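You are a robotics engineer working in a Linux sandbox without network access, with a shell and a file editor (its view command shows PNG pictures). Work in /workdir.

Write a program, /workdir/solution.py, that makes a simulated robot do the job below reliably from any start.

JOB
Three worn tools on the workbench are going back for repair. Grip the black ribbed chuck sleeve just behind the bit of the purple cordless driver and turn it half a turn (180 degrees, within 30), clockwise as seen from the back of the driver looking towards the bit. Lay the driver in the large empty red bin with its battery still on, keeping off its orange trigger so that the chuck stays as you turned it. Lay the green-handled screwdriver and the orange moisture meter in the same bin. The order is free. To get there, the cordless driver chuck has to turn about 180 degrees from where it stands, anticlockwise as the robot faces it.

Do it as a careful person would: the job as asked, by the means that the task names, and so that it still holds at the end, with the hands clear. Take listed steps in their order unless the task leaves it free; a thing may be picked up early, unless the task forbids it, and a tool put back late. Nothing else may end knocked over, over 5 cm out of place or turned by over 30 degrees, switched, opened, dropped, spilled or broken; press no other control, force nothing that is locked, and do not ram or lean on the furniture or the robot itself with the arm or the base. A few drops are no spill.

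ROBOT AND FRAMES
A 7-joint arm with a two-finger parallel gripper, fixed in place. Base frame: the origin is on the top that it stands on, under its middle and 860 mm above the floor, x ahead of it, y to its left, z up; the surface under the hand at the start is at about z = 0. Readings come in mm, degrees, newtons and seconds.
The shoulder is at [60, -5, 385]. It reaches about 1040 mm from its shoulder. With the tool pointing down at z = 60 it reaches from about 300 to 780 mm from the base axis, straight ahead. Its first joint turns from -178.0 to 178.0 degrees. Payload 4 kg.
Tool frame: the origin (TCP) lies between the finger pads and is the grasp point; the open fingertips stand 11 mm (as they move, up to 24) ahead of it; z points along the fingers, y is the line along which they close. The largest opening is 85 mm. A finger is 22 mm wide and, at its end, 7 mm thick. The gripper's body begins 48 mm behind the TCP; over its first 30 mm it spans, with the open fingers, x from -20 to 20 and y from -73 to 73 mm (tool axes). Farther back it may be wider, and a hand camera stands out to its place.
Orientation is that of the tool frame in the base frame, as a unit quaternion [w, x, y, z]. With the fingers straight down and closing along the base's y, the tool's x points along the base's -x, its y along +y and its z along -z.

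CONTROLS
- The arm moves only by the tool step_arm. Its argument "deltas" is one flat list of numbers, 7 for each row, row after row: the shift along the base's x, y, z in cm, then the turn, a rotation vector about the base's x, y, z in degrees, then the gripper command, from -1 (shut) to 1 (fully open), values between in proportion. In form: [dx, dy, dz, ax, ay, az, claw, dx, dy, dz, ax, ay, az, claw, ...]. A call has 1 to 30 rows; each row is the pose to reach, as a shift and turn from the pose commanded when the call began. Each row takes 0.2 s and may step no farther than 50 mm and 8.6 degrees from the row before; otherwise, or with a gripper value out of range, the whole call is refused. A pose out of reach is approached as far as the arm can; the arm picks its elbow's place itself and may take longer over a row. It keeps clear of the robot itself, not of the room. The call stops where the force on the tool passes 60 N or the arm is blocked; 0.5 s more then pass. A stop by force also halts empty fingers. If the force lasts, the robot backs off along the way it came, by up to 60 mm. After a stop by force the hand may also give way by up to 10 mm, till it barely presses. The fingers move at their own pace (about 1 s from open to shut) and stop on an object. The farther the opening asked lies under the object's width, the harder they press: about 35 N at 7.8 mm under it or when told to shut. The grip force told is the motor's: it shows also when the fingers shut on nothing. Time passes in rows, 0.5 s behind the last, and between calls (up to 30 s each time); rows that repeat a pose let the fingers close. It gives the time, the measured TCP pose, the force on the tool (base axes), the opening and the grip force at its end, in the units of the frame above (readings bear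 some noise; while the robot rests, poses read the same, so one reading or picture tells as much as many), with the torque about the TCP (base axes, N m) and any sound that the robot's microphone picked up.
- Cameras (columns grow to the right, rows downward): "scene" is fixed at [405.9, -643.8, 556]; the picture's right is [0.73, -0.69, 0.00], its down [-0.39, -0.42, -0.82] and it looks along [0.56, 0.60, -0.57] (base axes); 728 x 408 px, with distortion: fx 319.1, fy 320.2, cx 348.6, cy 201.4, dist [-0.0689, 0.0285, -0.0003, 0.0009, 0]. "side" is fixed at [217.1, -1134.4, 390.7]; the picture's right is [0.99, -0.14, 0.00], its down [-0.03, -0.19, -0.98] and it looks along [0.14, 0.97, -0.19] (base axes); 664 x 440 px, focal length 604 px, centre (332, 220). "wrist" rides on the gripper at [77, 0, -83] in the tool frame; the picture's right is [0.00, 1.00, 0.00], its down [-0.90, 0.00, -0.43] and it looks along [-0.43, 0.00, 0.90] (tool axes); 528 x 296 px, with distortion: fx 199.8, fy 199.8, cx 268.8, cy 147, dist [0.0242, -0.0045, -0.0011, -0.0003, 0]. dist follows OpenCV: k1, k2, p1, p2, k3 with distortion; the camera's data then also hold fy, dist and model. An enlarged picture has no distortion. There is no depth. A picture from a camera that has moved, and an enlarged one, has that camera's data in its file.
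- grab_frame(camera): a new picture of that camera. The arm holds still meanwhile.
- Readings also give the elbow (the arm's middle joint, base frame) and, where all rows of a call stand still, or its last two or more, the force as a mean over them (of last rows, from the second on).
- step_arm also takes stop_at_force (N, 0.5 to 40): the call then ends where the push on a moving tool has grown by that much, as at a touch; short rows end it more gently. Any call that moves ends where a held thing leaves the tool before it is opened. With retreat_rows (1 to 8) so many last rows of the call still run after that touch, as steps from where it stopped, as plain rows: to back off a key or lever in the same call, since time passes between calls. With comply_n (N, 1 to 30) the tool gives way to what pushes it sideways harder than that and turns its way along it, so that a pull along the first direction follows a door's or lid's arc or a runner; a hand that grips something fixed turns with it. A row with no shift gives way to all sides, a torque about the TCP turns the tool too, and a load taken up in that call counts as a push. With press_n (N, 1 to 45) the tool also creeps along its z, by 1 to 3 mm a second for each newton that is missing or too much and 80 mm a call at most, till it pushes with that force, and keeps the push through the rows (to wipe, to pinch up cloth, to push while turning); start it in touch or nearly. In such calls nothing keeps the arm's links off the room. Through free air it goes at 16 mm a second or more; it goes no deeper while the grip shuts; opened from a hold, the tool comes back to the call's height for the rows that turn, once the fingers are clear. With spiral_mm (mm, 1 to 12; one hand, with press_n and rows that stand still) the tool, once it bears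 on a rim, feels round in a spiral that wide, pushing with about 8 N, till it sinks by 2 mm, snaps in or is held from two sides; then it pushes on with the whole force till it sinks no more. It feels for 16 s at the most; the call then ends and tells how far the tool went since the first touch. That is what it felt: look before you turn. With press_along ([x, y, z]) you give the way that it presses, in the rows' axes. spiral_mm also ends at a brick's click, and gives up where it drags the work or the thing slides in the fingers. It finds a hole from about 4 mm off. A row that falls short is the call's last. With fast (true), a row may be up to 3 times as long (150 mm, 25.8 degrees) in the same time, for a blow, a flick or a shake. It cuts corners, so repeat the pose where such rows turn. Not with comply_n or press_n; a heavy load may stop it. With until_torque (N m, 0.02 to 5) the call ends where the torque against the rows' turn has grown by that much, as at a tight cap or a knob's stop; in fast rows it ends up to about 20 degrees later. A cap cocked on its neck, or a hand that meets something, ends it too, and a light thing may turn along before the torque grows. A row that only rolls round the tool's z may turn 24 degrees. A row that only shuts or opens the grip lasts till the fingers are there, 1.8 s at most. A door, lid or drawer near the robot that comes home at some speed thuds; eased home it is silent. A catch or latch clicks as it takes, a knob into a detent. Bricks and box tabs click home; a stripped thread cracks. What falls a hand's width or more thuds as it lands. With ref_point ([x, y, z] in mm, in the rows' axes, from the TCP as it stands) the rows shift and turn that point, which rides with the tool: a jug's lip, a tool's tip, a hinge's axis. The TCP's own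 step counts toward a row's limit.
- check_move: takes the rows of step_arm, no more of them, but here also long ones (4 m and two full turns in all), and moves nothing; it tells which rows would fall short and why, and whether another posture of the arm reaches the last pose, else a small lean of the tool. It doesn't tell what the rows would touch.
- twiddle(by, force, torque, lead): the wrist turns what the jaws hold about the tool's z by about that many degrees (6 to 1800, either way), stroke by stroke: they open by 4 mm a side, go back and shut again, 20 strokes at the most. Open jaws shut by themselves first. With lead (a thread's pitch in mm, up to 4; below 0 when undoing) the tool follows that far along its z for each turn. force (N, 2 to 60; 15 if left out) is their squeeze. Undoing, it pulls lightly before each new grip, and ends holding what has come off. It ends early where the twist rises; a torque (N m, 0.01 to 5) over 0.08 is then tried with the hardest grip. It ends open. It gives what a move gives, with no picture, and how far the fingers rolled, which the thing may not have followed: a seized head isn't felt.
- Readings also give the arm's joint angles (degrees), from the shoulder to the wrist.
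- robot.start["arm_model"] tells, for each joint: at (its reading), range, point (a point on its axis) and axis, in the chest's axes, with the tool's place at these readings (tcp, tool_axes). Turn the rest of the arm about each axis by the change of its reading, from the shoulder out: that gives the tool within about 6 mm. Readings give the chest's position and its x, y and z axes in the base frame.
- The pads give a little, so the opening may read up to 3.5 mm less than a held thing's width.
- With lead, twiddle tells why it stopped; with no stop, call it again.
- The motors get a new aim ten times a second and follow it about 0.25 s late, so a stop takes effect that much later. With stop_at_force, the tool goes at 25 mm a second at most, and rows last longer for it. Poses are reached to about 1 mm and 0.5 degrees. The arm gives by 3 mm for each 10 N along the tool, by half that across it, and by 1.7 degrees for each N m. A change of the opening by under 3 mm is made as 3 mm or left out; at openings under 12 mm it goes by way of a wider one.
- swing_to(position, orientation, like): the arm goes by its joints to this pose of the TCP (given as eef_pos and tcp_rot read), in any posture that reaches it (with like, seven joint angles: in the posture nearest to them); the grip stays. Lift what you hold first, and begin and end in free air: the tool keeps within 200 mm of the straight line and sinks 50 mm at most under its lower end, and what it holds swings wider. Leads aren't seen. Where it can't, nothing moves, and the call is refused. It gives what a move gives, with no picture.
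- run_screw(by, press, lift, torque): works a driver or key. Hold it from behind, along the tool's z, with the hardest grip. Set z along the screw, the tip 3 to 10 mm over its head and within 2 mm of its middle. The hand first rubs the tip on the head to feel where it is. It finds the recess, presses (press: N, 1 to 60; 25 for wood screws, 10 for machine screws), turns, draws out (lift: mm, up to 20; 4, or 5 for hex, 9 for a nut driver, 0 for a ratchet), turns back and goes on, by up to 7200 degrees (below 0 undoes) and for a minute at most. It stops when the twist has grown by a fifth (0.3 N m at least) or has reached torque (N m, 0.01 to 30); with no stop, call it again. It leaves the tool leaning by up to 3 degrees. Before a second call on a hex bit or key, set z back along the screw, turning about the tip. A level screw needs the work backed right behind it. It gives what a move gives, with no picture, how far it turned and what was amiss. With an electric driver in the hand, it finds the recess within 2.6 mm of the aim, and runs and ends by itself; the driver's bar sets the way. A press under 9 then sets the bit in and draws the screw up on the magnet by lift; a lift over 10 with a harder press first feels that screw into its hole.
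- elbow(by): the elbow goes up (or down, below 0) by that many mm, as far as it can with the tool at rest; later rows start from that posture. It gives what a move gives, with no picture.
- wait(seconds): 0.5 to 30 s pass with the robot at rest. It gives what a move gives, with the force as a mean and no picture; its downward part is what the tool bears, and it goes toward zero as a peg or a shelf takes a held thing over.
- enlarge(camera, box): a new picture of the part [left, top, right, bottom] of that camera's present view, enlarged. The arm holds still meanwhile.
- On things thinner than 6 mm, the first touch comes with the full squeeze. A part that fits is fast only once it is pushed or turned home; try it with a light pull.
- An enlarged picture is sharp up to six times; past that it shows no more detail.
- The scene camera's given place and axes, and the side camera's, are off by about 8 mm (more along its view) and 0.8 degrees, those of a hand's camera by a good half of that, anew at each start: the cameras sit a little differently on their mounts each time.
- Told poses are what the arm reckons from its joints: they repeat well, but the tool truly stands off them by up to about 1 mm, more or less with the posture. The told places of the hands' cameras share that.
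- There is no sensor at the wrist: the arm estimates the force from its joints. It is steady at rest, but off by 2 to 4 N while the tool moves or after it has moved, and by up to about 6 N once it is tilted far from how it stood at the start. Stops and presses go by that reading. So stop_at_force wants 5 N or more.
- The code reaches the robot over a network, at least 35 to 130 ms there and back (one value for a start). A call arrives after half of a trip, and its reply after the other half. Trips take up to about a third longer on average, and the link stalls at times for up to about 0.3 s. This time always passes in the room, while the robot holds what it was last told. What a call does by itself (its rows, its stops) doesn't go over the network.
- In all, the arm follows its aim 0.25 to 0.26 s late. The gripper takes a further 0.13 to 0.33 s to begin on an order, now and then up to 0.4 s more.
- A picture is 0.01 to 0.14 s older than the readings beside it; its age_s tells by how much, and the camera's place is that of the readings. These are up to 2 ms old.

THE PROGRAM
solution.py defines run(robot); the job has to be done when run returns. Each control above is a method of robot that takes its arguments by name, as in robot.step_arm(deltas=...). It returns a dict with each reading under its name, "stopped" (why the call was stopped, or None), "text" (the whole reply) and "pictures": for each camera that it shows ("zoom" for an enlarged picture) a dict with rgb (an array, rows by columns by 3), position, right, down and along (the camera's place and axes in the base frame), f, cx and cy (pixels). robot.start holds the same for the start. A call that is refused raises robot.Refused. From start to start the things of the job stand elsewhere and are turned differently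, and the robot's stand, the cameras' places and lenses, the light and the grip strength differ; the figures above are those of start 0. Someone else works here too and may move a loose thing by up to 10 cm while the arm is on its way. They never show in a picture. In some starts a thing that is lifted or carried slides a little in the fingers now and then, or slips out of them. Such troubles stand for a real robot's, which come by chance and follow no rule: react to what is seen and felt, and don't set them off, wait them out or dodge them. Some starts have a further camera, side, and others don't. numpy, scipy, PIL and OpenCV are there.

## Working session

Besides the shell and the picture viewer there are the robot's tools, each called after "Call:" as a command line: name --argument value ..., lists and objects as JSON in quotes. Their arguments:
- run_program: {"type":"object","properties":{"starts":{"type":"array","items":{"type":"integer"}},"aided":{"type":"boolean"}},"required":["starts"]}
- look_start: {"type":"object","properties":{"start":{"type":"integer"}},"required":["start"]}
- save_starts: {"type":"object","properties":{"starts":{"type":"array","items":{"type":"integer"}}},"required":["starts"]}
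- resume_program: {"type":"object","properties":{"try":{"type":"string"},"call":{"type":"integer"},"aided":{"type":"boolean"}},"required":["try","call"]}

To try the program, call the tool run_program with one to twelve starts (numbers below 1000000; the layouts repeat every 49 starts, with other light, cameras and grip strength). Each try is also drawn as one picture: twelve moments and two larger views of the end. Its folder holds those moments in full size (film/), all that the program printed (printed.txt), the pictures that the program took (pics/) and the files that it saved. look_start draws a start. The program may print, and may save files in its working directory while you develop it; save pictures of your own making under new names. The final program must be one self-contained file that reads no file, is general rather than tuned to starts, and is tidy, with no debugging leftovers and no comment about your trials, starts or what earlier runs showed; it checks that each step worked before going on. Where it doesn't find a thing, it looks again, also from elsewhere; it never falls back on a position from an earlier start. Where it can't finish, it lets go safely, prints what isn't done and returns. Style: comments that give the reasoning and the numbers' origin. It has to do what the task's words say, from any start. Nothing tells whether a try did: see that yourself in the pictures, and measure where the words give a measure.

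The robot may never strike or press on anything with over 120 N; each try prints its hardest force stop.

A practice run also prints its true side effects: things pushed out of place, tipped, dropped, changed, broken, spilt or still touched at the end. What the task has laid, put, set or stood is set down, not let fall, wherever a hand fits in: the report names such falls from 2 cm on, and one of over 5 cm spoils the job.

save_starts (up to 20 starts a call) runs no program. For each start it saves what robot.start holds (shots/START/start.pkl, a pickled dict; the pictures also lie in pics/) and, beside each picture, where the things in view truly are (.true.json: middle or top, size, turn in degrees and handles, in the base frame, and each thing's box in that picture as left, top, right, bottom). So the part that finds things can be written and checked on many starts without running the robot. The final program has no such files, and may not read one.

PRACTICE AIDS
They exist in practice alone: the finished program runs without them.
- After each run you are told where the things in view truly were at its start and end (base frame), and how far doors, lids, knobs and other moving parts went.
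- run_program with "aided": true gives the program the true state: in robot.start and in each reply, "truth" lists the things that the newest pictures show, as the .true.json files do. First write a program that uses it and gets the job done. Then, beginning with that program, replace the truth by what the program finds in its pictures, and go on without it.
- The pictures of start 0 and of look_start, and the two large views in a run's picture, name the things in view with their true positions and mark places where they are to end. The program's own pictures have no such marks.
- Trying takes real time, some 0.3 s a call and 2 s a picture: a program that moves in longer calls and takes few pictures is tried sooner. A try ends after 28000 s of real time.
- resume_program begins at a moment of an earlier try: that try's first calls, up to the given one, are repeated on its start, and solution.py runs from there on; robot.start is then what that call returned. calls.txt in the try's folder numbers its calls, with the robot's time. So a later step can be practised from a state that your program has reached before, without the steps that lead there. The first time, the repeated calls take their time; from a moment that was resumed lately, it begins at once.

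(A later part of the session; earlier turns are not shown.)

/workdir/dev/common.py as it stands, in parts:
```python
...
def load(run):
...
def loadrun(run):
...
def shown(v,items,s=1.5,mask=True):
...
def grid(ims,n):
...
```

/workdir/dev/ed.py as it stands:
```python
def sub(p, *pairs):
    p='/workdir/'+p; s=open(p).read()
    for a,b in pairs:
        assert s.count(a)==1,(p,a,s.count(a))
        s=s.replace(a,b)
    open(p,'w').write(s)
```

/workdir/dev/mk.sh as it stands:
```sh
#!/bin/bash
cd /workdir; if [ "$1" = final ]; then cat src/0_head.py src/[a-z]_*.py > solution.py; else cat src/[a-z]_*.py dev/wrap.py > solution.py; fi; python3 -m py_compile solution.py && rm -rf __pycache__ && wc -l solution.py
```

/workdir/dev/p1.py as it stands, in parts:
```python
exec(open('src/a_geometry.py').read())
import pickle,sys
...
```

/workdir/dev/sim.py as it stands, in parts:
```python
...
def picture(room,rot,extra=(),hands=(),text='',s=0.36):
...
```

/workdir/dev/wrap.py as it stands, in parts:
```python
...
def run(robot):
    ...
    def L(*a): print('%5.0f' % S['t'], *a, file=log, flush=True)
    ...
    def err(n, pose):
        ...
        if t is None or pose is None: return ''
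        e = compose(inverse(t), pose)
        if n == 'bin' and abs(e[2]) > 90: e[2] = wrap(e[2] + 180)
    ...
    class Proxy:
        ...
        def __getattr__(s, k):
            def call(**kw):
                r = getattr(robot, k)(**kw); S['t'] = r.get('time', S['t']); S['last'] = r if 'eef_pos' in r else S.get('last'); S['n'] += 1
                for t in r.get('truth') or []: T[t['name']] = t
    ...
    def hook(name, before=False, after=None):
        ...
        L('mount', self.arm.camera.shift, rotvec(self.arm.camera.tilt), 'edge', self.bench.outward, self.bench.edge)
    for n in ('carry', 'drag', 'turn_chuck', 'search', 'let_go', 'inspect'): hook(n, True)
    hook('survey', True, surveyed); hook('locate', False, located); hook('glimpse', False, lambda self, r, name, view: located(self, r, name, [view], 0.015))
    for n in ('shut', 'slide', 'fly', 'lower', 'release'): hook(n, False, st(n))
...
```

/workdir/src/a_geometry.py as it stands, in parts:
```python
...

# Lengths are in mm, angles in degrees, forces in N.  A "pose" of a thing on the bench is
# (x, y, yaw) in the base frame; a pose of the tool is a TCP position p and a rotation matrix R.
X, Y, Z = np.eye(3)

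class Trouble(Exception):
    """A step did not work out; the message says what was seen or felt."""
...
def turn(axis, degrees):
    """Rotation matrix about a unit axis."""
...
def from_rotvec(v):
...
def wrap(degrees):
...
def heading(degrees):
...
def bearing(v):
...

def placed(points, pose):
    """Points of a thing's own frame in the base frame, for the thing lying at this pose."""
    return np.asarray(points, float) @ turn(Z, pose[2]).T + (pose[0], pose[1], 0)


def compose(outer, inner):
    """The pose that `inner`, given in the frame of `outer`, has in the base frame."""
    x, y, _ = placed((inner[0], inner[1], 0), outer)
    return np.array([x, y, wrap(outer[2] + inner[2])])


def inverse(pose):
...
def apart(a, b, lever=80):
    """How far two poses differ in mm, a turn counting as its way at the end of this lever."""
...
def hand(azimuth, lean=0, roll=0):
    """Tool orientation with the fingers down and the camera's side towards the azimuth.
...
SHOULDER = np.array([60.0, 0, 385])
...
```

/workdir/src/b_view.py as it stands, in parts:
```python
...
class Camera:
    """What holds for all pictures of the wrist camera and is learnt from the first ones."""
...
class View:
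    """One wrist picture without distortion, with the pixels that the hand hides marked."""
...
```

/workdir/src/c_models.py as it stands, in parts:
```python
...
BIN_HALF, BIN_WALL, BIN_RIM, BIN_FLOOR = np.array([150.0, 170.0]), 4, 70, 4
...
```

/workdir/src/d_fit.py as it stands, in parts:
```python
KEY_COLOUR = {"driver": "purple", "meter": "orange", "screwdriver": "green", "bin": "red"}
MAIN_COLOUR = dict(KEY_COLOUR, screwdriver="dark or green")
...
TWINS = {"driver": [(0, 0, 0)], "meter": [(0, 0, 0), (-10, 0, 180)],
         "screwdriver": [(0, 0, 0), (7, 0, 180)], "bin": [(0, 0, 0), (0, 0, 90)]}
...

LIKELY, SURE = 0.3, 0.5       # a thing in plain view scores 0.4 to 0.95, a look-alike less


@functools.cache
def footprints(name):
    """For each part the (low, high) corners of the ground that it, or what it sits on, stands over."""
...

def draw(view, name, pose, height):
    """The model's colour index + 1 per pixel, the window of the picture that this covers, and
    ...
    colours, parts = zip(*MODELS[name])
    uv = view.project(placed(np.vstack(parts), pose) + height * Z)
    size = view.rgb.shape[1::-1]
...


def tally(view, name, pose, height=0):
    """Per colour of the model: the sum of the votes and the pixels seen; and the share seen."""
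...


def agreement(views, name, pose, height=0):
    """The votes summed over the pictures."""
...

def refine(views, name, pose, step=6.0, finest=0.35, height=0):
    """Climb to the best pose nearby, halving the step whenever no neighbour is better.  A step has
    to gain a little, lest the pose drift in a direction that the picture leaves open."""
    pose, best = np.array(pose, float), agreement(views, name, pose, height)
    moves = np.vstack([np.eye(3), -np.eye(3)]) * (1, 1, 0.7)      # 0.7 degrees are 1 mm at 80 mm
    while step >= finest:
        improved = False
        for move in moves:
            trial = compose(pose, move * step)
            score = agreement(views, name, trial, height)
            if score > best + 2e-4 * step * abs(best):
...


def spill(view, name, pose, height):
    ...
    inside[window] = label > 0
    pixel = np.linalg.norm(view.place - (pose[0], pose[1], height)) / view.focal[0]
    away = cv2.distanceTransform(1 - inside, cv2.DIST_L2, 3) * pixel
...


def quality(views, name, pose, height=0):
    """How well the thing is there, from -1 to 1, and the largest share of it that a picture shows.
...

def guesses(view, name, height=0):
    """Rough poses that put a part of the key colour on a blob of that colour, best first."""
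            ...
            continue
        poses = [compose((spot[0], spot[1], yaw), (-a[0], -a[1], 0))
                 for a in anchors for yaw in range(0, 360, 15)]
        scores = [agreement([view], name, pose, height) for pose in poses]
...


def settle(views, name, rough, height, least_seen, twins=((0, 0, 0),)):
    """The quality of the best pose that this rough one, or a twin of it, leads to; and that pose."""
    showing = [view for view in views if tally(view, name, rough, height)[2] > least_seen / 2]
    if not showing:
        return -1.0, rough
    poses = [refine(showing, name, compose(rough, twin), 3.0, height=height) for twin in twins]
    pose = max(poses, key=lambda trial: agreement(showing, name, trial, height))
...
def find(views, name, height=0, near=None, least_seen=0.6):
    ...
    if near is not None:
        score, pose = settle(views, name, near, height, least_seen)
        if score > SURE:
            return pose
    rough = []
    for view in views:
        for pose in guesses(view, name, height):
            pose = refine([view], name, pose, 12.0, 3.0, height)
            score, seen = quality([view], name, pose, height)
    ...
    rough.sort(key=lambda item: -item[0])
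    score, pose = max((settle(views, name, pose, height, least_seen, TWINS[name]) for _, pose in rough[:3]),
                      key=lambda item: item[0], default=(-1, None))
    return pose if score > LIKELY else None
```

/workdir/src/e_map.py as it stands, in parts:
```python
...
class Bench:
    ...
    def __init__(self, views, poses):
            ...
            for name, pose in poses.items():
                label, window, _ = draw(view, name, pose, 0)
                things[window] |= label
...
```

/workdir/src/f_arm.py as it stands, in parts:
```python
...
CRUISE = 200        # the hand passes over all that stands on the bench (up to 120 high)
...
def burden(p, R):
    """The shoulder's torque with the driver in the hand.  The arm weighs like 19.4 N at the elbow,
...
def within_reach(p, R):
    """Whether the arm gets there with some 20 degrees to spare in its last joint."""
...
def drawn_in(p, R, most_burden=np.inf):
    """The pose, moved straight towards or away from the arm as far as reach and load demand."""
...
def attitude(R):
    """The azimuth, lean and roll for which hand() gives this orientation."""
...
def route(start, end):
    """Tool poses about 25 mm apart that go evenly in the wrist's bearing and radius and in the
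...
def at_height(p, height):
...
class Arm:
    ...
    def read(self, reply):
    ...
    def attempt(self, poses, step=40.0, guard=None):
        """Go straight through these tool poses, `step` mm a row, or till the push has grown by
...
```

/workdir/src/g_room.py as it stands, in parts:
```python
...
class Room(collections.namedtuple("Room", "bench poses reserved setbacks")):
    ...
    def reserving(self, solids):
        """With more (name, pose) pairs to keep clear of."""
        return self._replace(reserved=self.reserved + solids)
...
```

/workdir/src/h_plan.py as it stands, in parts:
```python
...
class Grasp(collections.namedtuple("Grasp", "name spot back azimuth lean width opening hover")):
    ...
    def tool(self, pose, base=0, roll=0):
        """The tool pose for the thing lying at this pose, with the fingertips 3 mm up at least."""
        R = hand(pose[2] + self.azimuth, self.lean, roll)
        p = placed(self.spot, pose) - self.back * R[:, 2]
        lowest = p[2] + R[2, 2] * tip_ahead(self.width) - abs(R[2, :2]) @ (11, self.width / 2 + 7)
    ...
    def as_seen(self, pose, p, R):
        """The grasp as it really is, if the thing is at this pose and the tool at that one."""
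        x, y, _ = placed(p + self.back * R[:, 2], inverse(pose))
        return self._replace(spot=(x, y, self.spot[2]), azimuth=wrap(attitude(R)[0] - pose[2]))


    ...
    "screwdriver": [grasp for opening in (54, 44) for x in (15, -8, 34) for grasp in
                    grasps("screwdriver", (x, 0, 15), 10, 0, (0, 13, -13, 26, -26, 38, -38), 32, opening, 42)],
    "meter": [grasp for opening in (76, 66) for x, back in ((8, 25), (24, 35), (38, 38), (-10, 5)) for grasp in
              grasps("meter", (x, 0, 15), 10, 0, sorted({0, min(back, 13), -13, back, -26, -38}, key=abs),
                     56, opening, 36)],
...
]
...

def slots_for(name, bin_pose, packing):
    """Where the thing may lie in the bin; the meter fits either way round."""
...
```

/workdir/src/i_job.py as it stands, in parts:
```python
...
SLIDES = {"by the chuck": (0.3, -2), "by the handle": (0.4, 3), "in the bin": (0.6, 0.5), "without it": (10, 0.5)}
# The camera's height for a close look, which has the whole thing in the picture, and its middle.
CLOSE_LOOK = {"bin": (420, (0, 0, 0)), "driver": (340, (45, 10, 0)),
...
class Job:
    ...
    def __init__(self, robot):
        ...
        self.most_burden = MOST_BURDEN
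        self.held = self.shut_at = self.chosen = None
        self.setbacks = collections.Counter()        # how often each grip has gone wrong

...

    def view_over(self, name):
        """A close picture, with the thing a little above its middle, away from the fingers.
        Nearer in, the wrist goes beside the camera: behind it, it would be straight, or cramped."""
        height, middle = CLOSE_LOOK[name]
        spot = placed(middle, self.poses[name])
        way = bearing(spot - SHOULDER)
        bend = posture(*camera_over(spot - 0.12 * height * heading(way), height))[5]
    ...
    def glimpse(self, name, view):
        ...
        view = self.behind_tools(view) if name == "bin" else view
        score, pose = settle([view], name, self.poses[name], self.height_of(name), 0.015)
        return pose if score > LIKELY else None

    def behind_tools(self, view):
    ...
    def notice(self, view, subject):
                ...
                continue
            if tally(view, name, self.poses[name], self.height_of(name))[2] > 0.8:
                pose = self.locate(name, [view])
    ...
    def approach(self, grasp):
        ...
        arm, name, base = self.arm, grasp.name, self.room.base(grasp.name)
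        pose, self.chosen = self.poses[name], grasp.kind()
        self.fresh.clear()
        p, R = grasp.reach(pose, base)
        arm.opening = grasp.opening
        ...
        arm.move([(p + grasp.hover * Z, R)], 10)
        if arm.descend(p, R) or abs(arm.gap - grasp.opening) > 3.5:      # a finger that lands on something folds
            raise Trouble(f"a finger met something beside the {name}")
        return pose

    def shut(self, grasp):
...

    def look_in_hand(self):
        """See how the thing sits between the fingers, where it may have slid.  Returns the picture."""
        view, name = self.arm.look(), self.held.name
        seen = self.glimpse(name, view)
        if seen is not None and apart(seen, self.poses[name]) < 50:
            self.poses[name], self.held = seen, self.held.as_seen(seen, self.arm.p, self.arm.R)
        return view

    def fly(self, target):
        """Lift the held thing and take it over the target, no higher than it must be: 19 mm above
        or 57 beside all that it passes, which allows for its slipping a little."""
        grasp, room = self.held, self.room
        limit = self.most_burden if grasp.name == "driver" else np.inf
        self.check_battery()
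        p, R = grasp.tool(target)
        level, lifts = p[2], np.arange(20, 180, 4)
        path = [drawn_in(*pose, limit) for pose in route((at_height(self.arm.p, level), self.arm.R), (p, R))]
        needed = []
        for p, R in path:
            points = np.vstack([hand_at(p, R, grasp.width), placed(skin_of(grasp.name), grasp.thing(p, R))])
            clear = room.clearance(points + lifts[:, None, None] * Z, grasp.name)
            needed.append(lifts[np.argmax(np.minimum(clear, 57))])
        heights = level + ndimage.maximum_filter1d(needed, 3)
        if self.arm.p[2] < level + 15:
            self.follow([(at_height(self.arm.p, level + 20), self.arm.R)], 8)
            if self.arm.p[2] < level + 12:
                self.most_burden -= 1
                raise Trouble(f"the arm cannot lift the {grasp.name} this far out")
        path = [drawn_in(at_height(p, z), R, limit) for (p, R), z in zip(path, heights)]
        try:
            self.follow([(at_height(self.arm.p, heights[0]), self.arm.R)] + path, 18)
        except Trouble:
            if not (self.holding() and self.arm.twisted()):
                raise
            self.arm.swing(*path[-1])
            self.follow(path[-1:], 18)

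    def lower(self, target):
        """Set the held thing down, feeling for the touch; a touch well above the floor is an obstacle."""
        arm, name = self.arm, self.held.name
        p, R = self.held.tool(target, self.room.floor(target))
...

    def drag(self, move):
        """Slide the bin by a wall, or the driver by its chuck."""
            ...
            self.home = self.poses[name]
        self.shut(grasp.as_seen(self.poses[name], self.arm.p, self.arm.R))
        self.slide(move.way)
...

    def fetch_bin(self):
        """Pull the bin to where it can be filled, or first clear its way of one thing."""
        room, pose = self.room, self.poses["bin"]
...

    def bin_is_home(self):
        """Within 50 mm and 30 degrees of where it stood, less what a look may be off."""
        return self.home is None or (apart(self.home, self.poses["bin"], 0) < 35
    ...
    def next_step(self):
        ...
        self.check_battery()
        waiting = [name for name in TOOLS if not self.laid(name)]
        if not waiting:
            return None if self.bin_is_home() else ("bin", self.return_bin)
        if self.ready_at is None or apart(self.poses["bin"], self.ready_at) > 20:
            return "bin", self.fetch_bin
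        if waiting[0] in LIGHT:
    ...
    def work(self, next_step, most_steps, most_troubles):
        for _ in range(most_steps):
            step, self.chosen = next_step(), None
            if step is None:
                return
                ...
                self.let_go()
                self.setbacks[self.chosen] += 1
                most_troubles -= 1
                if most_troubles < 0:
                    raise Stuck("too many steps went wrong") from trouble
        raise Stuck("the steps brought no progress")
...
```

```bash
cd /workdir && cat > dev/q1.py <<'EOF'
from common import *
import sim
D,cam,bench=loadrun('runs/028_start3'); d=D[29]
poses=d['located'][-1][5]; room=Room(bench,poses,[],collections.Counter()); print(poses)
n='screwdriver'
for g in GRASPS[n]:
    e=ease(room,g,poses[n],12)
    p,R=g.reach(poses[n]); H=hand_at(p,R,g.opening)
    if g.opening==44 and e>-60: print(g.spot[0],g.azimuth,g.lean,'%.0f'%e,'furn %.0f'%furniture(bench)(H).min(),end=' | ')
w=WaysOut(room,n); print('\nways',w.grid.shape,w.ends[:3], 'room_for',room.room_for(n,[poses[n]]),[room.room_for(n,[poses[n]],lift=l) for l in (10,20,30)])
print(plan_carry(room,n,slots_for(n,poses['bin'],PACKINGS[6])))
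print(plan_carry(room,'meter',slots_for('meter',poses['bin'],PACKINGS[6])))
a=sim.picture(room,45,s=0.55); b=shown(d['v'],[(n,poses[n],0,(0,255,0))],1.2)
cv2.imwrite('dev/m1.png',np.hstack([a,np.pad(b,((0,a.shape[0]-b.shape[0]),(0,0),(0,0)))]))
EOF
python3 dev/q1.py
```

```text
{'bin': array([ 490.53,  478.74, -141.93]), 'driver': array([ 153.07,  835.92, -135.04]), 'screwdriver': array([100.28, 232.52,  40.28]), 'meter': array([220.99, 410.49, 145.28])}
15 0 -13 -29 furn -27 | 15 0 -26 -30 furn -27 | 15 0 -38 -31 furn -27 | -8 0 -13 -42 furn -34 | -8 180 13 -42 furn -34 | -8 0 -26 -42 furn -33 | -8 0 -38 -41 furn -31 | 34 0 0 -29 furn -24 | 34 180 0 -29 furn -24 | 34 0 -13 -27 furn -20 | 34 0 -26 -35 furn -27 | 34 0 -38 -36 furn -27 | 
ways (1, 1, 1, 3) [(np.float64(25.0), (np.int64(0), np.int64(0), np.int64(0)))] room_for [-29.47] [array([-29.47], dtype=float32), array([-27.48], dtype=float32), array([-23.48], dtype=float32)]
Move(score=np.float64(-26.534500122070312), grasp=Grasp(name='screwdriver', spot=(34, 0, 15), back=10, azimuth=0, lean=-13, width=32, opening=44, hover=42), way=[array([100.28, 232.52,  40.28])], target=array([572.7 , 404.65, 128.07]))
Move(score=np.float64(9.0), grasp=Grasp(name='meter', spot=(8, 0, 15), back=10, azimuth=0, lean=0, width=56, opening=76, hover=36), way=[array([220.99, 410.49, 145.28])], target=array([559.27, 510.99, -51.93]))
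```

View /workdir/dev/m1.png

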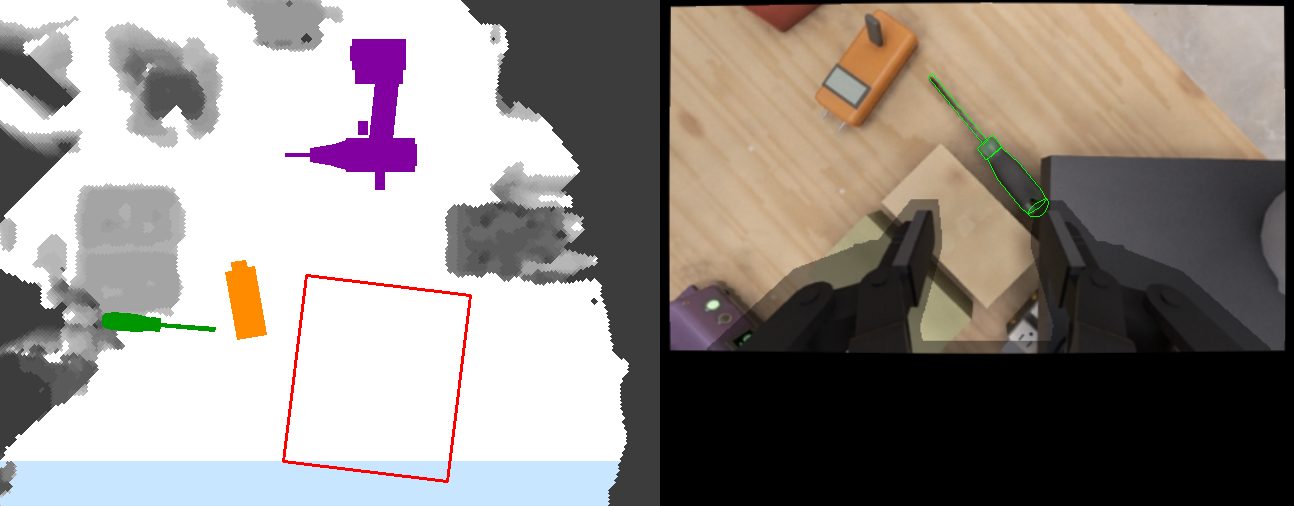

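```bash
cd /workdir && cat > /tmp/e.py <<'EOF'
import sys; sys.path.insert(0, '/workdir/dev')
from ed import sub
sub('src/a_geometry.py',
('''# Lengths are in mm, angles in degrees, forces in N.  A "pose" of a thing on the bench is
# (x, y, yaw) in the base frame; a pose of the tool is a TCP position p and a rotation matrix R.
''', '''# Lengths are in mm, angles in degrees, forces in N.  A "pose" of a thing is (x, y, yaw) in the base
# frame, followed by (height, pitch, roll) where it need not lie flat on the bench.  A pose of the
# tool is a TCP position p and a rotation matrix R.
'''),
('''def placed(points, pose):
    """Points of a thing's own frame in the base frame, for the thing lying at this pose."""
    return np.asarray(points, float) @ turn(Z, pose[2]).T + (pose[0], pose[1], 0)
''', '''def axes_of(pose):
    R = turn(Z, pose[2])
    return R @ turn(Y, pose[4]) @ turn(X, pose[5]) if any(pose[4:]) else R


def placed(points, pose):
    """Points of a thing's own frame in the base frame, for the thing lying at this pose."""
    return np.asarray(points, float) @ axes_of(pose).T + (pose[0], pose[1], sum(pose[3:4]))


def raised(pose, height):
    return np.array([*pose[:3], height, 0, 0])
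'''),
('''    x, y, _ = placed((inner[0], inner[1], 0), outer)
    return np.array([x, y, wrap(outer[2] + inner[2])])
''', '''    x, y, _ = placed((inner[0], inner[1], 0), outer[:3])
    return np.array([x, y, wrap(outer[2] + inner[2]), *outer[3:]])
'''))
sub('src/e_map.py', ('draw(view, name, pose, 0)', 'draw(view, name, pose)'))
p='/workdir/src/d_fit.py'; s=open(p).read()
for a,b in [('pose, height=0)','pose)'),('name, pose, height)','name, pose)'),('pose) + height * Z)','pose))'),('name, trial, height)','name, trial)'),('name, rough, height)','name, rough)')]:
    s=s.replace(a,b)
open(p,'w').write(s)
sub('src/d_fit.py',
('''def refine(views, name, pose, step=6.0, finest=0.35, height=0):
    """Climb to the best pose nearby, halving the step whenever no neighbour is better.  A step has
    to gain a little, lest the pose drift in a direction that the picture leaves open."""
    pose, best = np.array(pose, float), agreement(views, name, pose)
    moves = np.vstack([np.eye(3), -np.eye(3)]) * (1, 1, 0.7)      # 0.7 degrees are 1 mm at 80 mm
    while step >= finest:
        improved = False
        for move in moves:
            trial = compose(pose, move * step)
''', '''def nudged(pose, move):
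    """The pose shifted along the bench and swivelled by the first three, as `compose` does.  With
    three more it is also raised, pitched and rolled, about a pivot that makes the last two values."""
    return compose(pose, move) + (0, 0, 0, *move[3:])


def refine(views, name, pose, step, finest=0.35, flat=True):
    """Climb to the best pose nearby, halving the step whenever no neighbour is better.  A step has
    to gain a little, lest the pose drift in a direction that the picture leaves open."""
    best = agreement(views, name, pose)
    moves = np.diag([1, 1, 0.7, 1, 0.7, 0.7])[:3 if flat else 6]      # 0.7 degrees are 1 mm at 80 mm
    while step >= finest:
        improved = False
        for move in np.vstack([moves, -moves]) * step:
            trial = nudged(pose, move)
'''),
('(pose[0], pose[1], height))', 'placed((0, 0, 0), pose))'),
('''        poses = [compose((spot[0], spot[1], yaw), (-a[0], -a[1], 0))
''', '''        poses = [compose(raised((spot[0], spot[1], yaw), height), (-a[0], -a[1], 0))
'''),
('def guesses(view, name, height=0):', 'def guesses(view, name, height):'),
('def settle(views, name, rough, height, least_seen, twins=((0, 0, 0),)):', 'def settle(views, name, rough, least_seen, twins=((0, 0, 0),)):'),
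('compose(rough, twin), 3.0, height=height)', 'compose(rough, twin), 3.0)'),
('''        score, pose = settle(views, name, near, height, least_seen)
        if score > SURE:
            return pose
''', '''        score, pose = settle(views, name, raised(near, height), least_seen)
        if score > SURE:
            return pose[:3]
'''),
('refine([view], name, pose, 12.0, 3.0, height)', 'refine([view], name, pose, 12.0, 3.0)'),
('settle(views, name, pose, height, least_seen, TWINS[name])', 'settle(views, name, pose, least_seen, TWINS[name])'),
('return pose if score > LIKELY else None', 'return pose[:3] if score > LIKELY else None'),
)
EOF
python3 /tmp/e.py; grep -n "height" src/d_fit.py
cat > dev/q2.py <<'EOF'
# in-hand slip fit on recorded pictures
from common import *
TN=dict(driver='cordless driver',meter='moisture meter',screwdriver='cross screwdriver')
C=dict(driver=None,meter=(0,0,14),screwdriver=None)
cases=[]
for run in sorted(glob.glob('runs/02[358]*/data.pkl')):
    D,cam,bench=loadrun(run[:-9]); n=0
    for k,x in enumerate(D):
        for l in x.get('located',[])[:1]:
            if l[6] and l[6]!='bin' and l[2]>12:
                n+=1
                if n<8:
                    t=x['T'][TN[l[6]]]; z0=dict(driver=34,meter=14,screwdriver=15)[l[6]]
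                    v=x['v']; v.rgb=v.rgb.astype(np.uint8).astype(np.float32)
                    cases.append(dict(run=run[5:-9],k=k,name=l[6],pose=l[1],h=l[2],p=x['p'],R=x['R'],gap=x['gap'],pic=x['pic'],cam=cam,true=x['true'][l[6]],slid=l[2]+z0-t['centre'][2],tilt=t['tilt']-90*(l[6]=='driver'),t=t,chuck=x['T'].get('cordless driver chuck')))
pickle.dump([{**c,'cam':c['cam'].__dict__} for c in cases],open('dev/inhand.pkl','wb')); print(len(cases))
print(cases[0]['t'])
EOF
python3 dev/q2.py
```

```text
116:def guesses(view, name, height):
125:        spot = view.on_plane(middles[k], height + anchors[0][2])
129:        poses = [compose(raised((spot[0], spot[1], yaw), height), (-a[0], -a[1], 0))
147:def find(views, name, height=0, near=None, least_seen=0.6):
150:        score, pose = settle(views, name, raised(near, height), least_seen)
155:        for pose in guesses(view, name, height):
84
{'name': 'cross screwdriver', 'centre': [739.0, -126.0, 92.0], 'size': [204.0, 34.0, 31.0], 'yaw': -142.0, 'tilt': 0, 'foot_top_z': [77.0, 107.0], 'handles': [[784.0, -91.0, 91.0]]}
```

```bash
cd /workdir && cat > /tmp/e.py <<'EOF'
import sys; sys.path.insert(0, '/workdir/dev')
from ed import sub
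s=open('/workdir/src/d_fit.py').read()
a=s.index('def nudged'); b=s.index('            score = agreement(views, name, trial)')
s=s[:a]+'''def nudged(pose, move, pivot, axes):
    """The pose shifted along these axes by move[:3], and turned about them by move[3:]."""
    swing = from_rotvec(axes @ move[3:])
    x, y, height = pivot + swing @ (placed((0, 0, 0), pose) - pivot) + axes @ move[:3]
    yaw, pitch, roll = Rotation.from_matrix(swing @ axes_of(pose)).as_euler("ZYX", degrees=True)
    return np.array([x, y, yaw, height, pitch, roll])


def refine(views, name, pose, step, finest=0.35, free=FLAT, about=None):
    """Climb to the best pose nearby, halving the step whenever no neighbour is better.  A step has
    to gain a little, lest the pose drift in a direction that the picture leaves open."""
    best, about = agreement(views, name, pose), about or (placed(MIDDLE[name], pose), axes_of(pose))
    moves = np.diag([1, 1, 1, 0.7, 0.7, 0.7])[free]          # 0.7 degrees are 1 mm at 80 mm
    while step >= finest:
        improved = False
        for move in np.vstack([moves, -moves]):
            trial = nudged(pose, move * step, *about)
'''+s[b:]
s=s.replace('''a look-alike less
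''','''a look-alike less
# Which of the shifts along x, y, z and the turns about them are open: in the thing's axes where it
# lies flat or anyhow, in the tool's where it is held.
FLAT, ANYHOW, HELD = [0, 1, 5], [0, 1, 2, 3, 4, 5], [0, 1, 2, 4, 5]
''')
s+='''

def find_in_hand(view, name, expected, p, R):
    """The pose of a held thing, or None.  It may have slid down the pads and swung between them."""
    slips = [nudged(expected, np.array([0, 0, down, 0, swing, 0]), p, R)
             for down in range(0, 33, 8) for swing in range(-40, 41, 8)]
    slips.sort(key=lambda pose: -agreement([view], name, pose))
    unmoved = refine([view], name, expected, 3.0)
    slipped = max((refine([view], name, pose, 4.0, 0.9, HELD, (p, R)) for pose in slips[:2]),
                  key=lambda pose: agreement([view], name, pose))
    return unmoved, slipped
'''
open('/workdir/src/d_fit.py','w').write(s)
sub('src/c_models.py', ('KEY_COLOUR = {', 'MIDDLE = {"driver": (0, 0, 34), "meter": (0, 0, 14), "screwdriver": (0, 0, 15), "bin": (0, 0, 0)}\nKEY_COLOUR = {'))
EOF
python3 /tmp/e.py
cat > dev/q3.py <<'EOF'
from common import *
ims=[]
for c in pickle.load(open('dev/inhand.pkl','rb')):
    cam=Camera(); cam.__dict__.update(c['cam']); v=View(cam,c['pic'],c['p'],c['R'],c['gap']); n=c['name']
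    t=time.time(); e=raised(c['pose'],c['h']); u,s=find_in_hand(v,n,e,c['p'],c['R']); t=time.time()-t
    au,as_=agreement([v],n,u),agreement([v],n,s)
    cen={'driver':(0,0,34),'meter':(0,0,14),'screwdriver':(53,0,15)}[n]
    down=(placed(cen,e)-placed(cen,s))[2]
    gain=(as_-au)/max(as_,1)
    if abs(c['slid'])>2.5 or abs(c['tilt'])>2 or gain>0.04 or abs(down)>3:
        print(c['run'][1:].replace('_start','/'),c['k'],n[0],'true %3.0f/%3d'%(c['slid'],c['tilt']),'fit %3.0f'%down,s[4:].round(),'gain %.2f q %.2f %.2f'%(gain,quality([v],n,u)[0],quality([v],n,s)[0]),'err',compose(inverse(c['true']),u[:3]).round(),compose(inverse(c['true']),np.r_[placed(MIDDLE[n],s)[:2],s[2]]).round(),'%.1fs'%t)
EOF
python3 dev/q3.py
```

```text
Traceback (most recent call last):
  File "/tmp/e.py", line 42, in <module>
    sub('src/c_models.py', ('KEY_COLOUR = {', 'MIDDLE = {"driver": (0, 0, 34), "meter": (0, 0, 14), "screwdriver": (0, 0, 15), "bin": (0, 0, 0)}\nKEY_COLOUR = {'))
    ~~~^^^^^^^^^^^^^^^^^^^^^^^^^^^^^^^^^^^^^^^^^^^^^^^^^^^^^^^^^^^^^^^^^^^^^^^^^^^^^^^^^^^^^^^^^^^^^^^^^^^^^^^^^^^^^^^^^^^^^^^^^^^^^^^^^^^^^^^^^^^^^^^^^^^^^^^^^^^^
  File "/workdir/dev/ed.py", line 4, in sub
    assert s.count(a)==1,(p,a,s.count(a))
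           ^^^^^^^^^^^^^
AssertionError: ('/workdir/src/c_models.py', 'KEY_COLOUR = {', 0)
Traceback (most recent call last):
  File "/workdir/dev/q3.py", line 5, in <module>
    t=time.time(); e=raised(c['pose'],c['h']); u,s=find_in_hand(v,n,e,c['p'],c['R']); t=time.time()-t
                                                   ~~~~~~~~~~~~^^^^^^^^^^^^^^^^^^^^^
  File "src/d_fit.py", line 175, in find_in_hand
    unmoved = refine([view], name, expected, 3.0)
  File "src/d_fit.py", line 80, in refine
    best, about = agreement(views, name, pose), about or (placed(MIDDLE[name], pose), axes_of(pose))
                                                                 ^^^^^^
NameError: name 'MIDDLE' is not defined
```

```bash
cd /workdir && grep -n "KEY_COLOUR = \|^MODELS" src/*.py; python3 - <<'EOF'
import sys; sys.path.insert(0, '/workdir/dev')
from ed import sub
sub('src/d_fit.py', ('KEY_COLOUR = {', 'MIDDLE = {"driver": (0, 0, 34), "meter": (0, 0, 14), "screwdriver": (0, 0, 15), "bin": (0, 0, 0)}\nKEY_COLOUR = {'))
EOF
python3 dev/q3.py
```

```text
src/c_models.py:45:MODELS = {"driver": DRIVER, "meter": METER, "screwdriver": SCREWDRIVER, "bin": BIN}
src/d_fit.py:1:KEY_COLOUR = {"driver": "purple", "meter": "orange", "screwdriver": "green", "bin": "red"}
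23/0 21 s true   0/  0 fit   8 [5. 0.] gain -0.00 q 0.81 0.85 err [-4. -2. -0.] [-8. -2. -0.] 0.2s
23/11 27 s true   1/  1 fit   7 [ 3. -0.] gain 0.01 q 0.80 0.85 err [-3.  0. -1.] [-6.  0. -1.] 0.1s
23/11 41 d true   0/ -1 fit  10 [ 1. -6.] gain 0.05 q 0.82 0.91 err [-2.  0. -0.] [-2. -4.  0.] 0.6s
23/4 38 s true  -0/  1 fit   6 [4. 0.] gain 0.01 q 0.83 0.85 err [-2. -1. -0.] [-4. -1. -0.] 0.2s
23/4 52 d true   0/ -1 fit  14 [ 1. -8.] gain 0.04 q 0.82 0.91 err [-1.  1. -1.] [-1. -5. -1.] 0.5s
25/1 39 d true   0/  0 fit  11 [ 1. -9.] gain 0.03 q 0.82 0.89 err [-2. -1. -1.] [-3. -7. -1.] 0.4s
25/16 18 s true  -0/  0 fit   3 [ 4. -0.] gain 0.00 q 0.83 0.84 err [-2.  0. -1.] [-2.  0. -1.] 0.1s
25/16 26 s true  -1/  1 fit   7 [ 8. -0.] gain -0.01 q 0.84 0.84 err [-4. -2. -0.] [-4. -1. -1.] 0.1s
25/16 40 d true   1/  0 fit  13 [ 1. -8.] gain 0.05 q 0.76 0.86 err [-2. -1. -0.] [-1. -8. -0.] 0.6s
25/24 39 d true   1/ -2 fit  12 [ 1. -9.] gain 0.05 q 0.78 0.88 err [1. 0. 0.] [ 2. -6. -0.] 0.4s
25/3 31 s true -29/ 34 fit -30 [-43.  -0.] gain 0.78 q 0.29 0.19 err [-15. -34.  53.] [12. -5.  5.] 0.3s
25/35 20 m true  15/  0 fit  16 [-1.  0.] gain 0.37 q 0.35 0.71 err [6. 3. 1.] [-1. -0.  0.] 0.2s
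25/35 34 s true   0/  1 fit   4 [6. 0.] gain 0.01 q 0.82 0.83 err [-1. -2.  0.] [-2. -2.  0.] 0.1s
25/35 48 d true   5/ -2 fit  13 [ 1. -7.] gain 0.09 q 0.72 0.86 err [-3.  1. -0.] [-2. -5. -0.] 0.4s
25/37 22 s true  -0/  0 fit   8 [3. 0.] gain 0.05 q 0.77 0.87 err [ 5. -1. -1.] [ 6. -0. -1.] 0.1s
25/37 36 d true   0/  0 fit  13 [ 1. -7.] gain 0.06 q 0.83 0.94 err [-0. -1. -0.] [ 1. -6. -0.] 0.4s
25/5 20 s true   1/  0 fit   4 [4. 0.] gain -0.00 q 0.85 0.87 err [-4.  0. -1.] [-4. -1. -0.] 0.1s
25/5 28 s true   1/  4 fit   3 [4. 0.] gain 0.01 q 0.84 0.84 err [-3. -1. -1.] [-3. -1. -1.] 0.1s
25/5 45 d true   8/ -1 fit   9 [-0.  2.] gain 0.14 q 0.65 0.83 err [0. 2. 2.] [ 0. -1.  0.] 0.5s
25/7 32 s true   1/  0 fit  11 [ 3. -0.] gain 0.07 q 0.72 0.85 err [ 6.  2. -0.] [ 5.  1. -0.] 0.2s
25/7 37 m true   3/  5 fit   1 [1. 0.] gain 0.01 q 0.77 0.77 err [-4. -1.  1.] [-4. -1.  0.] 0.1s
25/7 46 d true   6/ -1 fit   8 [ 0. -1.] gain 0.10 q 0.67 0.80 err [-2.  2.  0.] [-0. -1.  1.] 0.4s
25/9 26 s true   0/  1 fit   8 [6. 0.] gain 0.01 q 0.82 0.85 err [-5.  1. -1.] [-7.  1. -1.] 0.2s
28/2 21 s true   0/  0 fit   9 [ 4. -0.] gain 0.05 q 0.76 0.84 err [ 3.  3. -0.] [ 1.  3. -0.] 0.1s
28/25 18 s true   2/  4 fit  10 [3. 1.] gain 0.02 q 0.83 0.86 err [1. 4. 1.] [-1.  2.  0.] 0.1s
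28/25 32 d true   7/  0 fit   6 [0. 0.] gain 0.02 q 0.74 0.77 err [-1.  3. -1.] [-1. -1.  0.] 0.4s
28/3 20 m true  -0/  0 fit  -2 [-1.  0.] gain 0.16 q 0.58 0.69 err [-6. -3. -3.] [-2. -4. -3.] 0.1s
28/31 21 s true   1/  2 fit   6 [ 3. -0.] gain 0.00 q 0.83 0.86 err [-5.  0. -0.] [-7. -0. -0.] 0.1s
28/31 33 m true   6/ 11 fit   6 [-9. -0.] gain 0.08 q 0.64 0.70 err [-3. -2.  3.] [-3. -0.  0.] 0.2s
28/31 42 d true  31/  3 fit  31 [-0.  3.] gain 0.46 q 0.33 0.76 err [ 2.  9. -1.] [-1.  1.  1.] 0.4s
28/31 50 d true  -0/ -2 fit   4 [-0.  1.] gain 0.01 q 0.79 0.86 err [-1. -2. -0.] [-1. -2.  0.] 0.3s
28/31 54 d true   5/ -1 fit  17 [ 1. -7.] gain 0.18 q 0.60 0.82 err [-4. -1. -1.] [-2. -7. -0.] 0.4s
28/33 18 s true  -1/  1 fit   4 [4. 0.] gain 0.01 q 0.84 0.85 err [-2. -2. -1.] [-2. -2. -0.] 0.1s
28/33 32 s true  -1/  1 fit   7 [6. 0.] gain 0.05 q 0.79 0.87 err [ 4. -0. -1.] [ 5.  0. -1.] 0.1s
28/33 37 m true  18/  0 fit  18 [-0. -0.] gain 0.61 q 0.19 0.64 err [5. 1. 2.] [-0. -2.  0.] 0.2s
28/33 46 d true  23/  1 fit  25 [-0.  2.] gain 0.48 q 0.36 0.84 err [4. 3. 1.] [-1.  0. -0.] 0.5s
28/33 54 d true   5/  0 fit   9 [-0.  3.] gain 0.06 q 0.79 0.88 err [1. 1. 1.] [0. 1. 0.] 0.5s
28/39 29 s true  -0/  2 fit   4 [ 3. -0.] gain 0.00 q 0.83 0.85 err [-5. -2. -0.] [-6. -2. -0.] 0.1s
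28/39 34 m true   3/  4 fit   0 [-1.  0.] gain 0.01 q 0.71 0.71 err [-3.  1.  0.] [-3.  1.  0.] 0.1s
28/39 46 d true   6/ -1 fit  15 [ 0. -4.] gain 0.18 q 0.65 0.92 err [-3. -0. -0.] [-0. -5. -0.] 0.4s
28/9 18 s true   1/  0 fit   4 [3. 0.] gain 0.00 q 0.82 0.84 err [-2. -1. -1.] [-3. -1. -1.] 0.1s
28/9 26 s true   0/  0 fit   5 [4. 0.] gain 0.01 q 0.80 0.83 err [-3. -1. -1.] [-5. -1. -0.] 0.1s
```

```bash
cd /workdir && cat > /tmp/e.py <<'EOF'
import sys; sys.path.insert(0, '/workdir/dev')
from ed import sub
s=open('/workdir/src/d_fit.py').read()
s=s[:s.index('def find_in_hand')]+'''def best_fit(views, name, starts, free, about=None):
    """The best pose that the three likeliest of these lead to."""
    def score(pose):
        return agreement(views, name, pose)

    return max((refine(views, name, pose, 6.0, 0.7, free, about) for pose in sorted(starts, key=score)[-3:]), key=score)


def find_in_hand(view, name, expected, p, R):
    """The full pose of a held thing, or None.  It may have slid down the pads and swung between
    them; the freer fit always gains up to a fifth, so it has to gain more to be believed."""
    slips = [nudged(expected, np.array([0, 0, down, 0, swing, 0]), p, R)
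             for down in range(0, 33, 8) for swing in range(-40, 41, 8)]
    pose, slipped = refine([view], name, expected, 3.0), best_fit([view], name, slips, HELD, (p, R))
    if agreement([view], name, slipped) > 1.3 * agreement([view], name, pose):
        pose = slipped
    return pose if quality([view], name, pose)[0] > LIKELY else None


def find_askew(views, name, flat):
    """The full pose of a thing that leans on something, from pictures taken from several sides;
    or None if it lies flat after all."""
    middle = placed(MIDDLE[name], flat)
    rolls = (0,) if name == "screwdriver" else range(-30, 31, 15)
    starts = [nudged(flat, np.array([0, 0, up, roll, pitch, 0]), middle, axes_of(flat))
              for up in range(0, 61, 12) for pitch in range(-36, 37, 12) for roll in rolls]
    pose = best_fit(views, name, starts, ANYHOW)
    return pose, refine(views, name, flat, 3.0)
'''
open('/workdir/src/d_fit.py','w').write(s)

sub('src/h_plan.py',
('''        R = hand(pose[2] + self.azimuth, self.lean, roll)
''','''        R = axes_of(pose) @ hand(self.azimuth, self.lean, roll)
'''),
('''        x, y, _ = placed(p + self.back * R[:, 2], inverse(pose))
        return self._replace(spot=(x, y, self.spot[2]), azimuth=wrap(attitude(R)[0] - pose[2]))
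''','''        spot = (p + self.back * R[:, 2] - placed((0, 0, 0), pose)) @ axes_of(pose)
        return self._replace(spot=tuple(spot), azimuth=wrap(attitude(R)[0] - pose[2]))
'''),
('''                    grasps("screwdriver", (x, 0, 15), 10, 0, (0, 13, -13, 26, -26, 38, -38), 32, opening, 42)],
''','''                    grasps("screwdriver", (x, 0, 15), 10, 0, (0, 13, -13, 26, -26, 38, -38), 32, opening, 42)]
    + [grasp for x in (80, 110) for grasp in grasps("screwdriver", (x, 0, 15), 10, 0, (0, 13, -13, -26), 6, 26, 42)],
'''),
('''def slots_for(''','''def plan_righting(room, name, pose, targets, most_burden):
    """The same for a thing that lies askew at this full pose; the hand is tilted with it."""
    def score(grasp, target):
        p, R = grasp.tool(pose)
        tilt = np.degrees(np.arccos(-R[2, 2]))
        if tilt > 50 or not within_reach(p, R):
            return -FAR
        overload = max(burden(p, R), burden(*grasp.tool(target))) - most_burden if name == "driver" else 0
        clear = min(room.clearance(hand_at(p, R, grasp.opening), name), (grasp.opening - grasp.width) * 2)
        return min(clear, ease(room, grasp, target, opening=grasp.width + 14) + 4) - 0.2 * tilt - 10 * max(overload, 0)

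    return best_of(Move(score(grasp, target), grasp, [pose], target) for grasp in GRASPS[name] for target in targets)


def slots_for('''),
)

s=open('/workdir/src/i_job.py').read()
a=s.index('    def look_in_hand'); b=s.index('    def drag(')
s=s[:a]+'''    def look_in_hand(self):
        """See how the thing sits between the fingers, where it may have slid.  Returns the picture."""
        arm, view, name = self.arm, self.arm.look(), self.held.name
        seen = find_in_hand(view, name, raised(self.poses[name], self.height_of(name)), arm.p, arm.R)
        if seen is not None and apart(seen, self.poses[name]) < 50:
            self.held = self.held.as_seen(seen, arm.p, arm.R)
            self.poses[name] = self.held.thing(arm.p, arm.R)
        return view

    def fly(self, target):
        """Lift the held thing and take it over the target: 14 mm above or 42 beside all that it
        passes, even should it slip down the pads on the way, but no higher, since it might fall."""
        grasp, room = self.held, self.room
        limit = self.most_burden if grasp.name == "driver" else np.inf
        self.check_battery()
        p, R = grasp.tool(target)
        level, lifts = p[2], np.arange(10, 180, 4)
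        path = [drawn_in(*pose, limit) for pose in route((at_height(self.arm.p, level), self.arm.R), (p, R))]
        needed = []
        for p, R in path:
            points = np.vstack([hand_at(p, R, grasp.width), placed(skin_of(grasp.name), grasp.thing(p, R))])
            clear = room.clearance(points + lifts[:, None, None] * Z, grasp.name)
            needed.append(lifts[np.argmax(np.minimum(clear, 42))])
        heights = level + SLIP[grasp.name] + ndimage.maximum_filter1d(needed, 3)
        if self.arm.p[2] < level + 15:
            self.follow([(at_height(self.arm.p, level + 20), self.arm.R)], 8)
            if self.arm.p[2] < level + 12:
                self.most_burden -= 1
                raise Trouble(f"the arm cannot lift the {grasp.name} this far out")
        path = [drawn_in(at_height(p, z), R, limit) for (p, R), z in zip(path, heights)]
        try:
            self.follow([(at_height(self.arm.p, heights[0]), self.arm.R)] + path, 18)
        except Trouble:
            if not (self.holding() and self.arm.twisted()):
                raise
            self.arm.swing(*path[-1])
            self.follow(path[-1:], 18)

    def lower(self, target):
        """Set the held thing down, feeling for the touch.  A touch too early to come from a slip
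        is an obstacle, such as the bin's rim."""
        arm, name = self.arm, self.held.name
        p, R = self.held.tool(target, self.room.floor(target))
        self.follow([(at_height(p, arm.p[2]), R)], 10)
        touched = arm.descend(p + 10 * Z, R)
        if touched and arm.p[2] > p[2] + SLIP[name] + 12:
            raise Trouble(f"the {name} met something {arm.p[2] - p[2]:.0f} mm above its place")
        self.check_hold()
        # The driver's 16 N have to pass to the floor; a light thing only has to touch.
        depth, guard = (6, 12 if touched else 25) if name == "driver" else (1.5, 7)
        arm.attempt([(p - depth * Z, R)], 3, guard)

    def carry(self, move):
        """Take a thing that lies flat to the move's target."""
        grasp, name = move.grasp, move.grasp.name
        self.poses[name] = self.approach(grasp)
        self.shut(grasp)
        self.look_in_hand()
        self.slide([self.poses[name]] + move.way[1:])
        self.taken_from[name] = self.poses[name]
        self.deliver(move.target)

    def right(self, move):
        """The same for one that lies askew: it is lifted clear of the bin's rim and levelled."""
        grasp, pose = move.grasp, move.way[0]
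        p, R = grasp.tool(pose)
        self.chosen, self.arm.opening = grasp.kind(), grasp.opening
        self.arm.travel(p - (grasp.hover + 15) * R[:, 2], R)
        self.close_in(grasp, p, R)
        self.shut(grasp)
        p = p + (BIN_RIM + SLIP[grasp.name] - placed(skin_of(grasp.name), pose)[:, 2].min()) * Z
        self.follow([(p, R), drawn_in(p, grasp.tool(pose[:3])[1])], 8)
        self.look_in_hand()
        self.deliver(move.target)

    def deliver(self, target):
        """Lay the held thing at the target.  If something is amiss on the way, it goes back."""
        name, bound_for_bin = self.held.name, self.room.floor(target) > 0
        self.put_in.discard(name)
        try:
            self.fly(target)
            view = self.look_in_hand()
            if bound_for_bin:
                seen = self.glimpse("bin", view)
                if seen is None or apart(seen, self.poses["bin"]) > 25:
                    raise Trouble("the bin is no longer where it was")
            self.lower(target)
        except Trouble:
            if self.holding() and self.height_of(name) > 12 and name in self.taken_from:
                self.fly(self.taken_from[name])
                self.lower(self.taken_from[name])
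            raise
        self.release(self.held.width + 14)
        self.arm.rise(CRUISE)
        if bound_for_bin:
            self.put_in.add(name)
        self.unsure.discard(name)
        self.inspect("bin" if bound_for_bin else name)

'''+s[b:]
open('/workdir/src/i_job.py','w').write(s)
sub('src/i_job.py',
('''# The camera's height for a close''','''SLIP = {"driver": 30, "meter": 16, "screwdriver": 14}      # how far a thing can sag in the hand and not fall
# The camera's height for a close'''),
('''        self.held = self.shut_at = self.chosen = None
''','''        self.unsure = set()         # the things that a mishap may have shifted or left askew
        self.taken_from = {}        # where each thing was last lifted
        self.held = self.shut_at = self.chosen = self.touched = None
'''),
('''    def view_over(self, name):
''','''    def view_over(self, name, aside=(0, 0, 0)):
'''),
('''        spot = placed(middle, self.poses[name])
''','''        spot = placed(middle, self.poses[name]) + aside
'''),
('''        score, pose = settle([view], name, self.poses[name], self.height_of(name), 0.015)
        return pose if score > LIKELY else None
''','''        score, pose = settle([view], name, raised(self.poses[name], self.height_of(name)), 0.015)
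        return pose[:3] if score > LIKELY else None
'''),
('tally(view, name, self.poses[name], self.height_of(name))[2]','tally(view, name, raised(self.poses[name], self.height_of(name)))[2]'),
('''        pose, self.chosen = self.poses[name], grasp.kind()
        self.fresh.clear()
''','''        pose, self.chosen = self.poses[name], grasp.kind()
        self.fresh.clear()
'''),
('''        if arm.descend(p, R) or abs(arm.gap - grasp.opening) > 3.5:      # a finger that lands on something folds
            raise Trouble(f"a finger met something beside the {name}")
        return pose
''','''        self.close_in(grasp, p, R)
        return pose

    def close_in(self, grasp, p, R):
        """The last stretch.  A finger that lands on something folds, which changes the gap."""
        self.touched = grasp.name
        self.fresh.clear()
        if self.arm.descend(p, R) or abs(self.arm.gap - grasp.opening) > 3.5:
            raise Trouble(f"a finger met something beside the {grasp.name}")
'''),
('''    def fetch_bin(self):
''','''    def examine(self, name):
        """After a mishap a tool may lean on the bin's wall or on another tool.  If so, it is laid
        in its slot, or else back where it came from."""
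        if name != "bin":
            across = 110 * heading(bearing(self.poses[name] - SHOULDER) + 90)
            views = [self.view_over(name, aside) for aside in (across, -across, np.cross(Z, across))]
            pose = find_askew(views, name, raised(self.poses[name], self.height_of(name)))
            if pose is not None:
                targets = slots_for(name, self.poses["bin"], self.packing) if self.next_in(name) else []
                targets += [self.taken_from[name]] if name in self.taken_from else []
                self.right(self.possible(plan_righting(self.room, name, pose, targets, self.most_burden), f"right the {name}"))
        self.unsure.discard(name)

    def fetch_bin(self):
'''),
('''    def bin_is_home(self):
''','''    def bin_is_ready(self):
        return self.ready_at is not None and apart(self.poses["bin"], self.ready_at) < 20

    def next_in(self, name):
        """Whether all is ready for this thing to go into the bin."""
        return (self.bin_is_ready() and all(self.laid(other) for other in TOOLS[:TOOLS.index(name)])
                and (name != "driver" or abs(self.turned - HALF_TURN) <= 10))

    def bin_is_home(self):
'''),
('''        waiting = [name for name in TOOLS if not self.laid(name)]
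''','''        if self.unsure:
            name = min(self.unsure)                          # the bin first
            return name, functools.partial(self.examine, name)
        waiting = [name for name in TOOLS if not self.laid(name)]
'''),
('''        if self.ready_at is None or apart(self.poses["bin"], self.ready_at) > 20:
''','''        if not self.bin_is_ready():
'''),
('''            step, self.chosen = next_step(), None
''','''            step, self.chosen, self.touched = next_step(), None, None
'''),
('''                self.setbacks[self.chosen] += 1
''','''                self.setbacks[self.chosen] += 1
                if self.touched:
                    self.unsure |= {self.touched, "bin"}
'''),
('self.shut(grasp.as_seen(self.poses[name], self.arm.p, self.arm.R))','self.shut(grasp.as_seen(raised(self.poses[name], self.height_of(name)), self.arm.p, self.arm.R))'),
)
sub('src/d_fit.py', ('''    return pose, refine(views, name, flat, 3.0)
''','''    lifted = placed(skin_of(name), pose)[:, 2] - placed(skin_of(name), flat)[:, 2]
    better = agreement(views, name, pose) > 1.15 * agreement(views, name, refine(views, name, flat, 3.0))
    return pose if better and lifted.max() > 15 else None
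'''))
sub('dev/wrap.py',
("    for n in ('carry', 'drag', 'turn_chuck', 'search', 'let_go', 'inspect'): hook(n, True)\n",
"""    for n in ('carry', 'drag', 'turn_chuck', 'search', 'let_go', 'inspect', 'right', 'examine'): hook(n, True)
    _hand, _askew = find_in_hand, find_askew
    def in_hand(view, name, e, p, R):
        r = _hand(view, name, e, p, R); j = S['job']
        data[-1].setdefault('located', []).append((name, e[:3], e[3], None if r is None else r[:3], (), dict(j.poses), name))
        if r is not None and abs(r[3] - e[3]) + abs(r[4:]).sum() > 0.1: L('   SLID', name, 'by %.0f' % (placed(MIDDLE[name], e) - placed(MIDDLE[name], r))[2], r[4:], 'expected z %.0f' % (e[3] + MIDDLE[name][2]), err(name, r[:3]))
        L('     see', name, 'pic', len(data) - 1, None if r is None else r[:3], err(name, r if r is None else r[:3])); return r
    def askew(views, name, flat):
        t = time.process_time(); r = _askew(views, name, flat); data[-1]['askew'] = (name, flat, r); x = T.get(TN[name], {})
        L('   ASKEW', name, 'pic', len(data) - 1, r, 'flat', flat[:4], 'true', x.get('centre'), 'tilt', x.get('tilt'), x.get('foot_top_z'), '%.0fs' % (time.process_time() - t)); return r
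    globals().update(find_in_hand=in_hand, find_askew=askew)
    if 'sabotage' in globals(): sabotage(S, L, robot)
"""),
("                r = getattr(robot, k)(**kw); S['t']", "                if k == 'step_arm' and S.get('tamper'): kw = S['tamper'](kw)\n                r = getattr(robot, k)(**kw); S['t']"),
("e = compose(inverse(t), pose)", "e = compose(inverse(t), pose[:3])"))
EOF
python3 /tmp/e.py && dev/mk.sh && grep -n "height_of\|tally(\|settle(" src/i_job.py | cut -c1-140 && python3 dev/sim.py /tmp/s.png 3 9
```

```text
2042 solution.py
69:            return find(views, name, self.height_of(name), last, least_seen)
79:        score, pose = settle([view], name, raised(self.poses[name], self.height_of(name)), 0.015)
83:        return view.behind([placed(part, self.poses[tool]) + self.height_of(tool) * Z
86:    def height_of(self, name):
156:            if tally(view, name, raised(self.poses[name], self.height_of(name)))[2] > 0.8:
248:        seen = find_in_hand(view, name, raised(self.poses[name], self.height_of(name)), arm.p, arm.R)
333:            if self.holding() and self.height_of(name) > 12 and name in self.taken_from:
350:        self.shut(grasp.as_seen(raised(self.poses[name], self.height_of(name)), self.arm.p, self.arm.R))
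358:        if self.holding() and self.height_of(grasp.name) > 6:
359:            arm.attempt([(arm.p - self.height_of(grasp.name) * Z, arm.R)], 8, guard=14)
380:            pose = find_askew(views, name, raised(self.poses[name], self.height_of(name)))
3 k1 4/3s W44 pk5 d50 in140 | park m 13L-38 x24 | pull 25 | s 22L-13 | m 21 | drag 25 | turn 25  | drv 15 s161 | push 20
9 k0 3/9s W35 pk5 d115 in121 | park s 22 | pull 24 | s 22L-13 | park m -16!! | m 18 x-10 | drag 25 | turn 25  | drv 15 s102 | push 21
```

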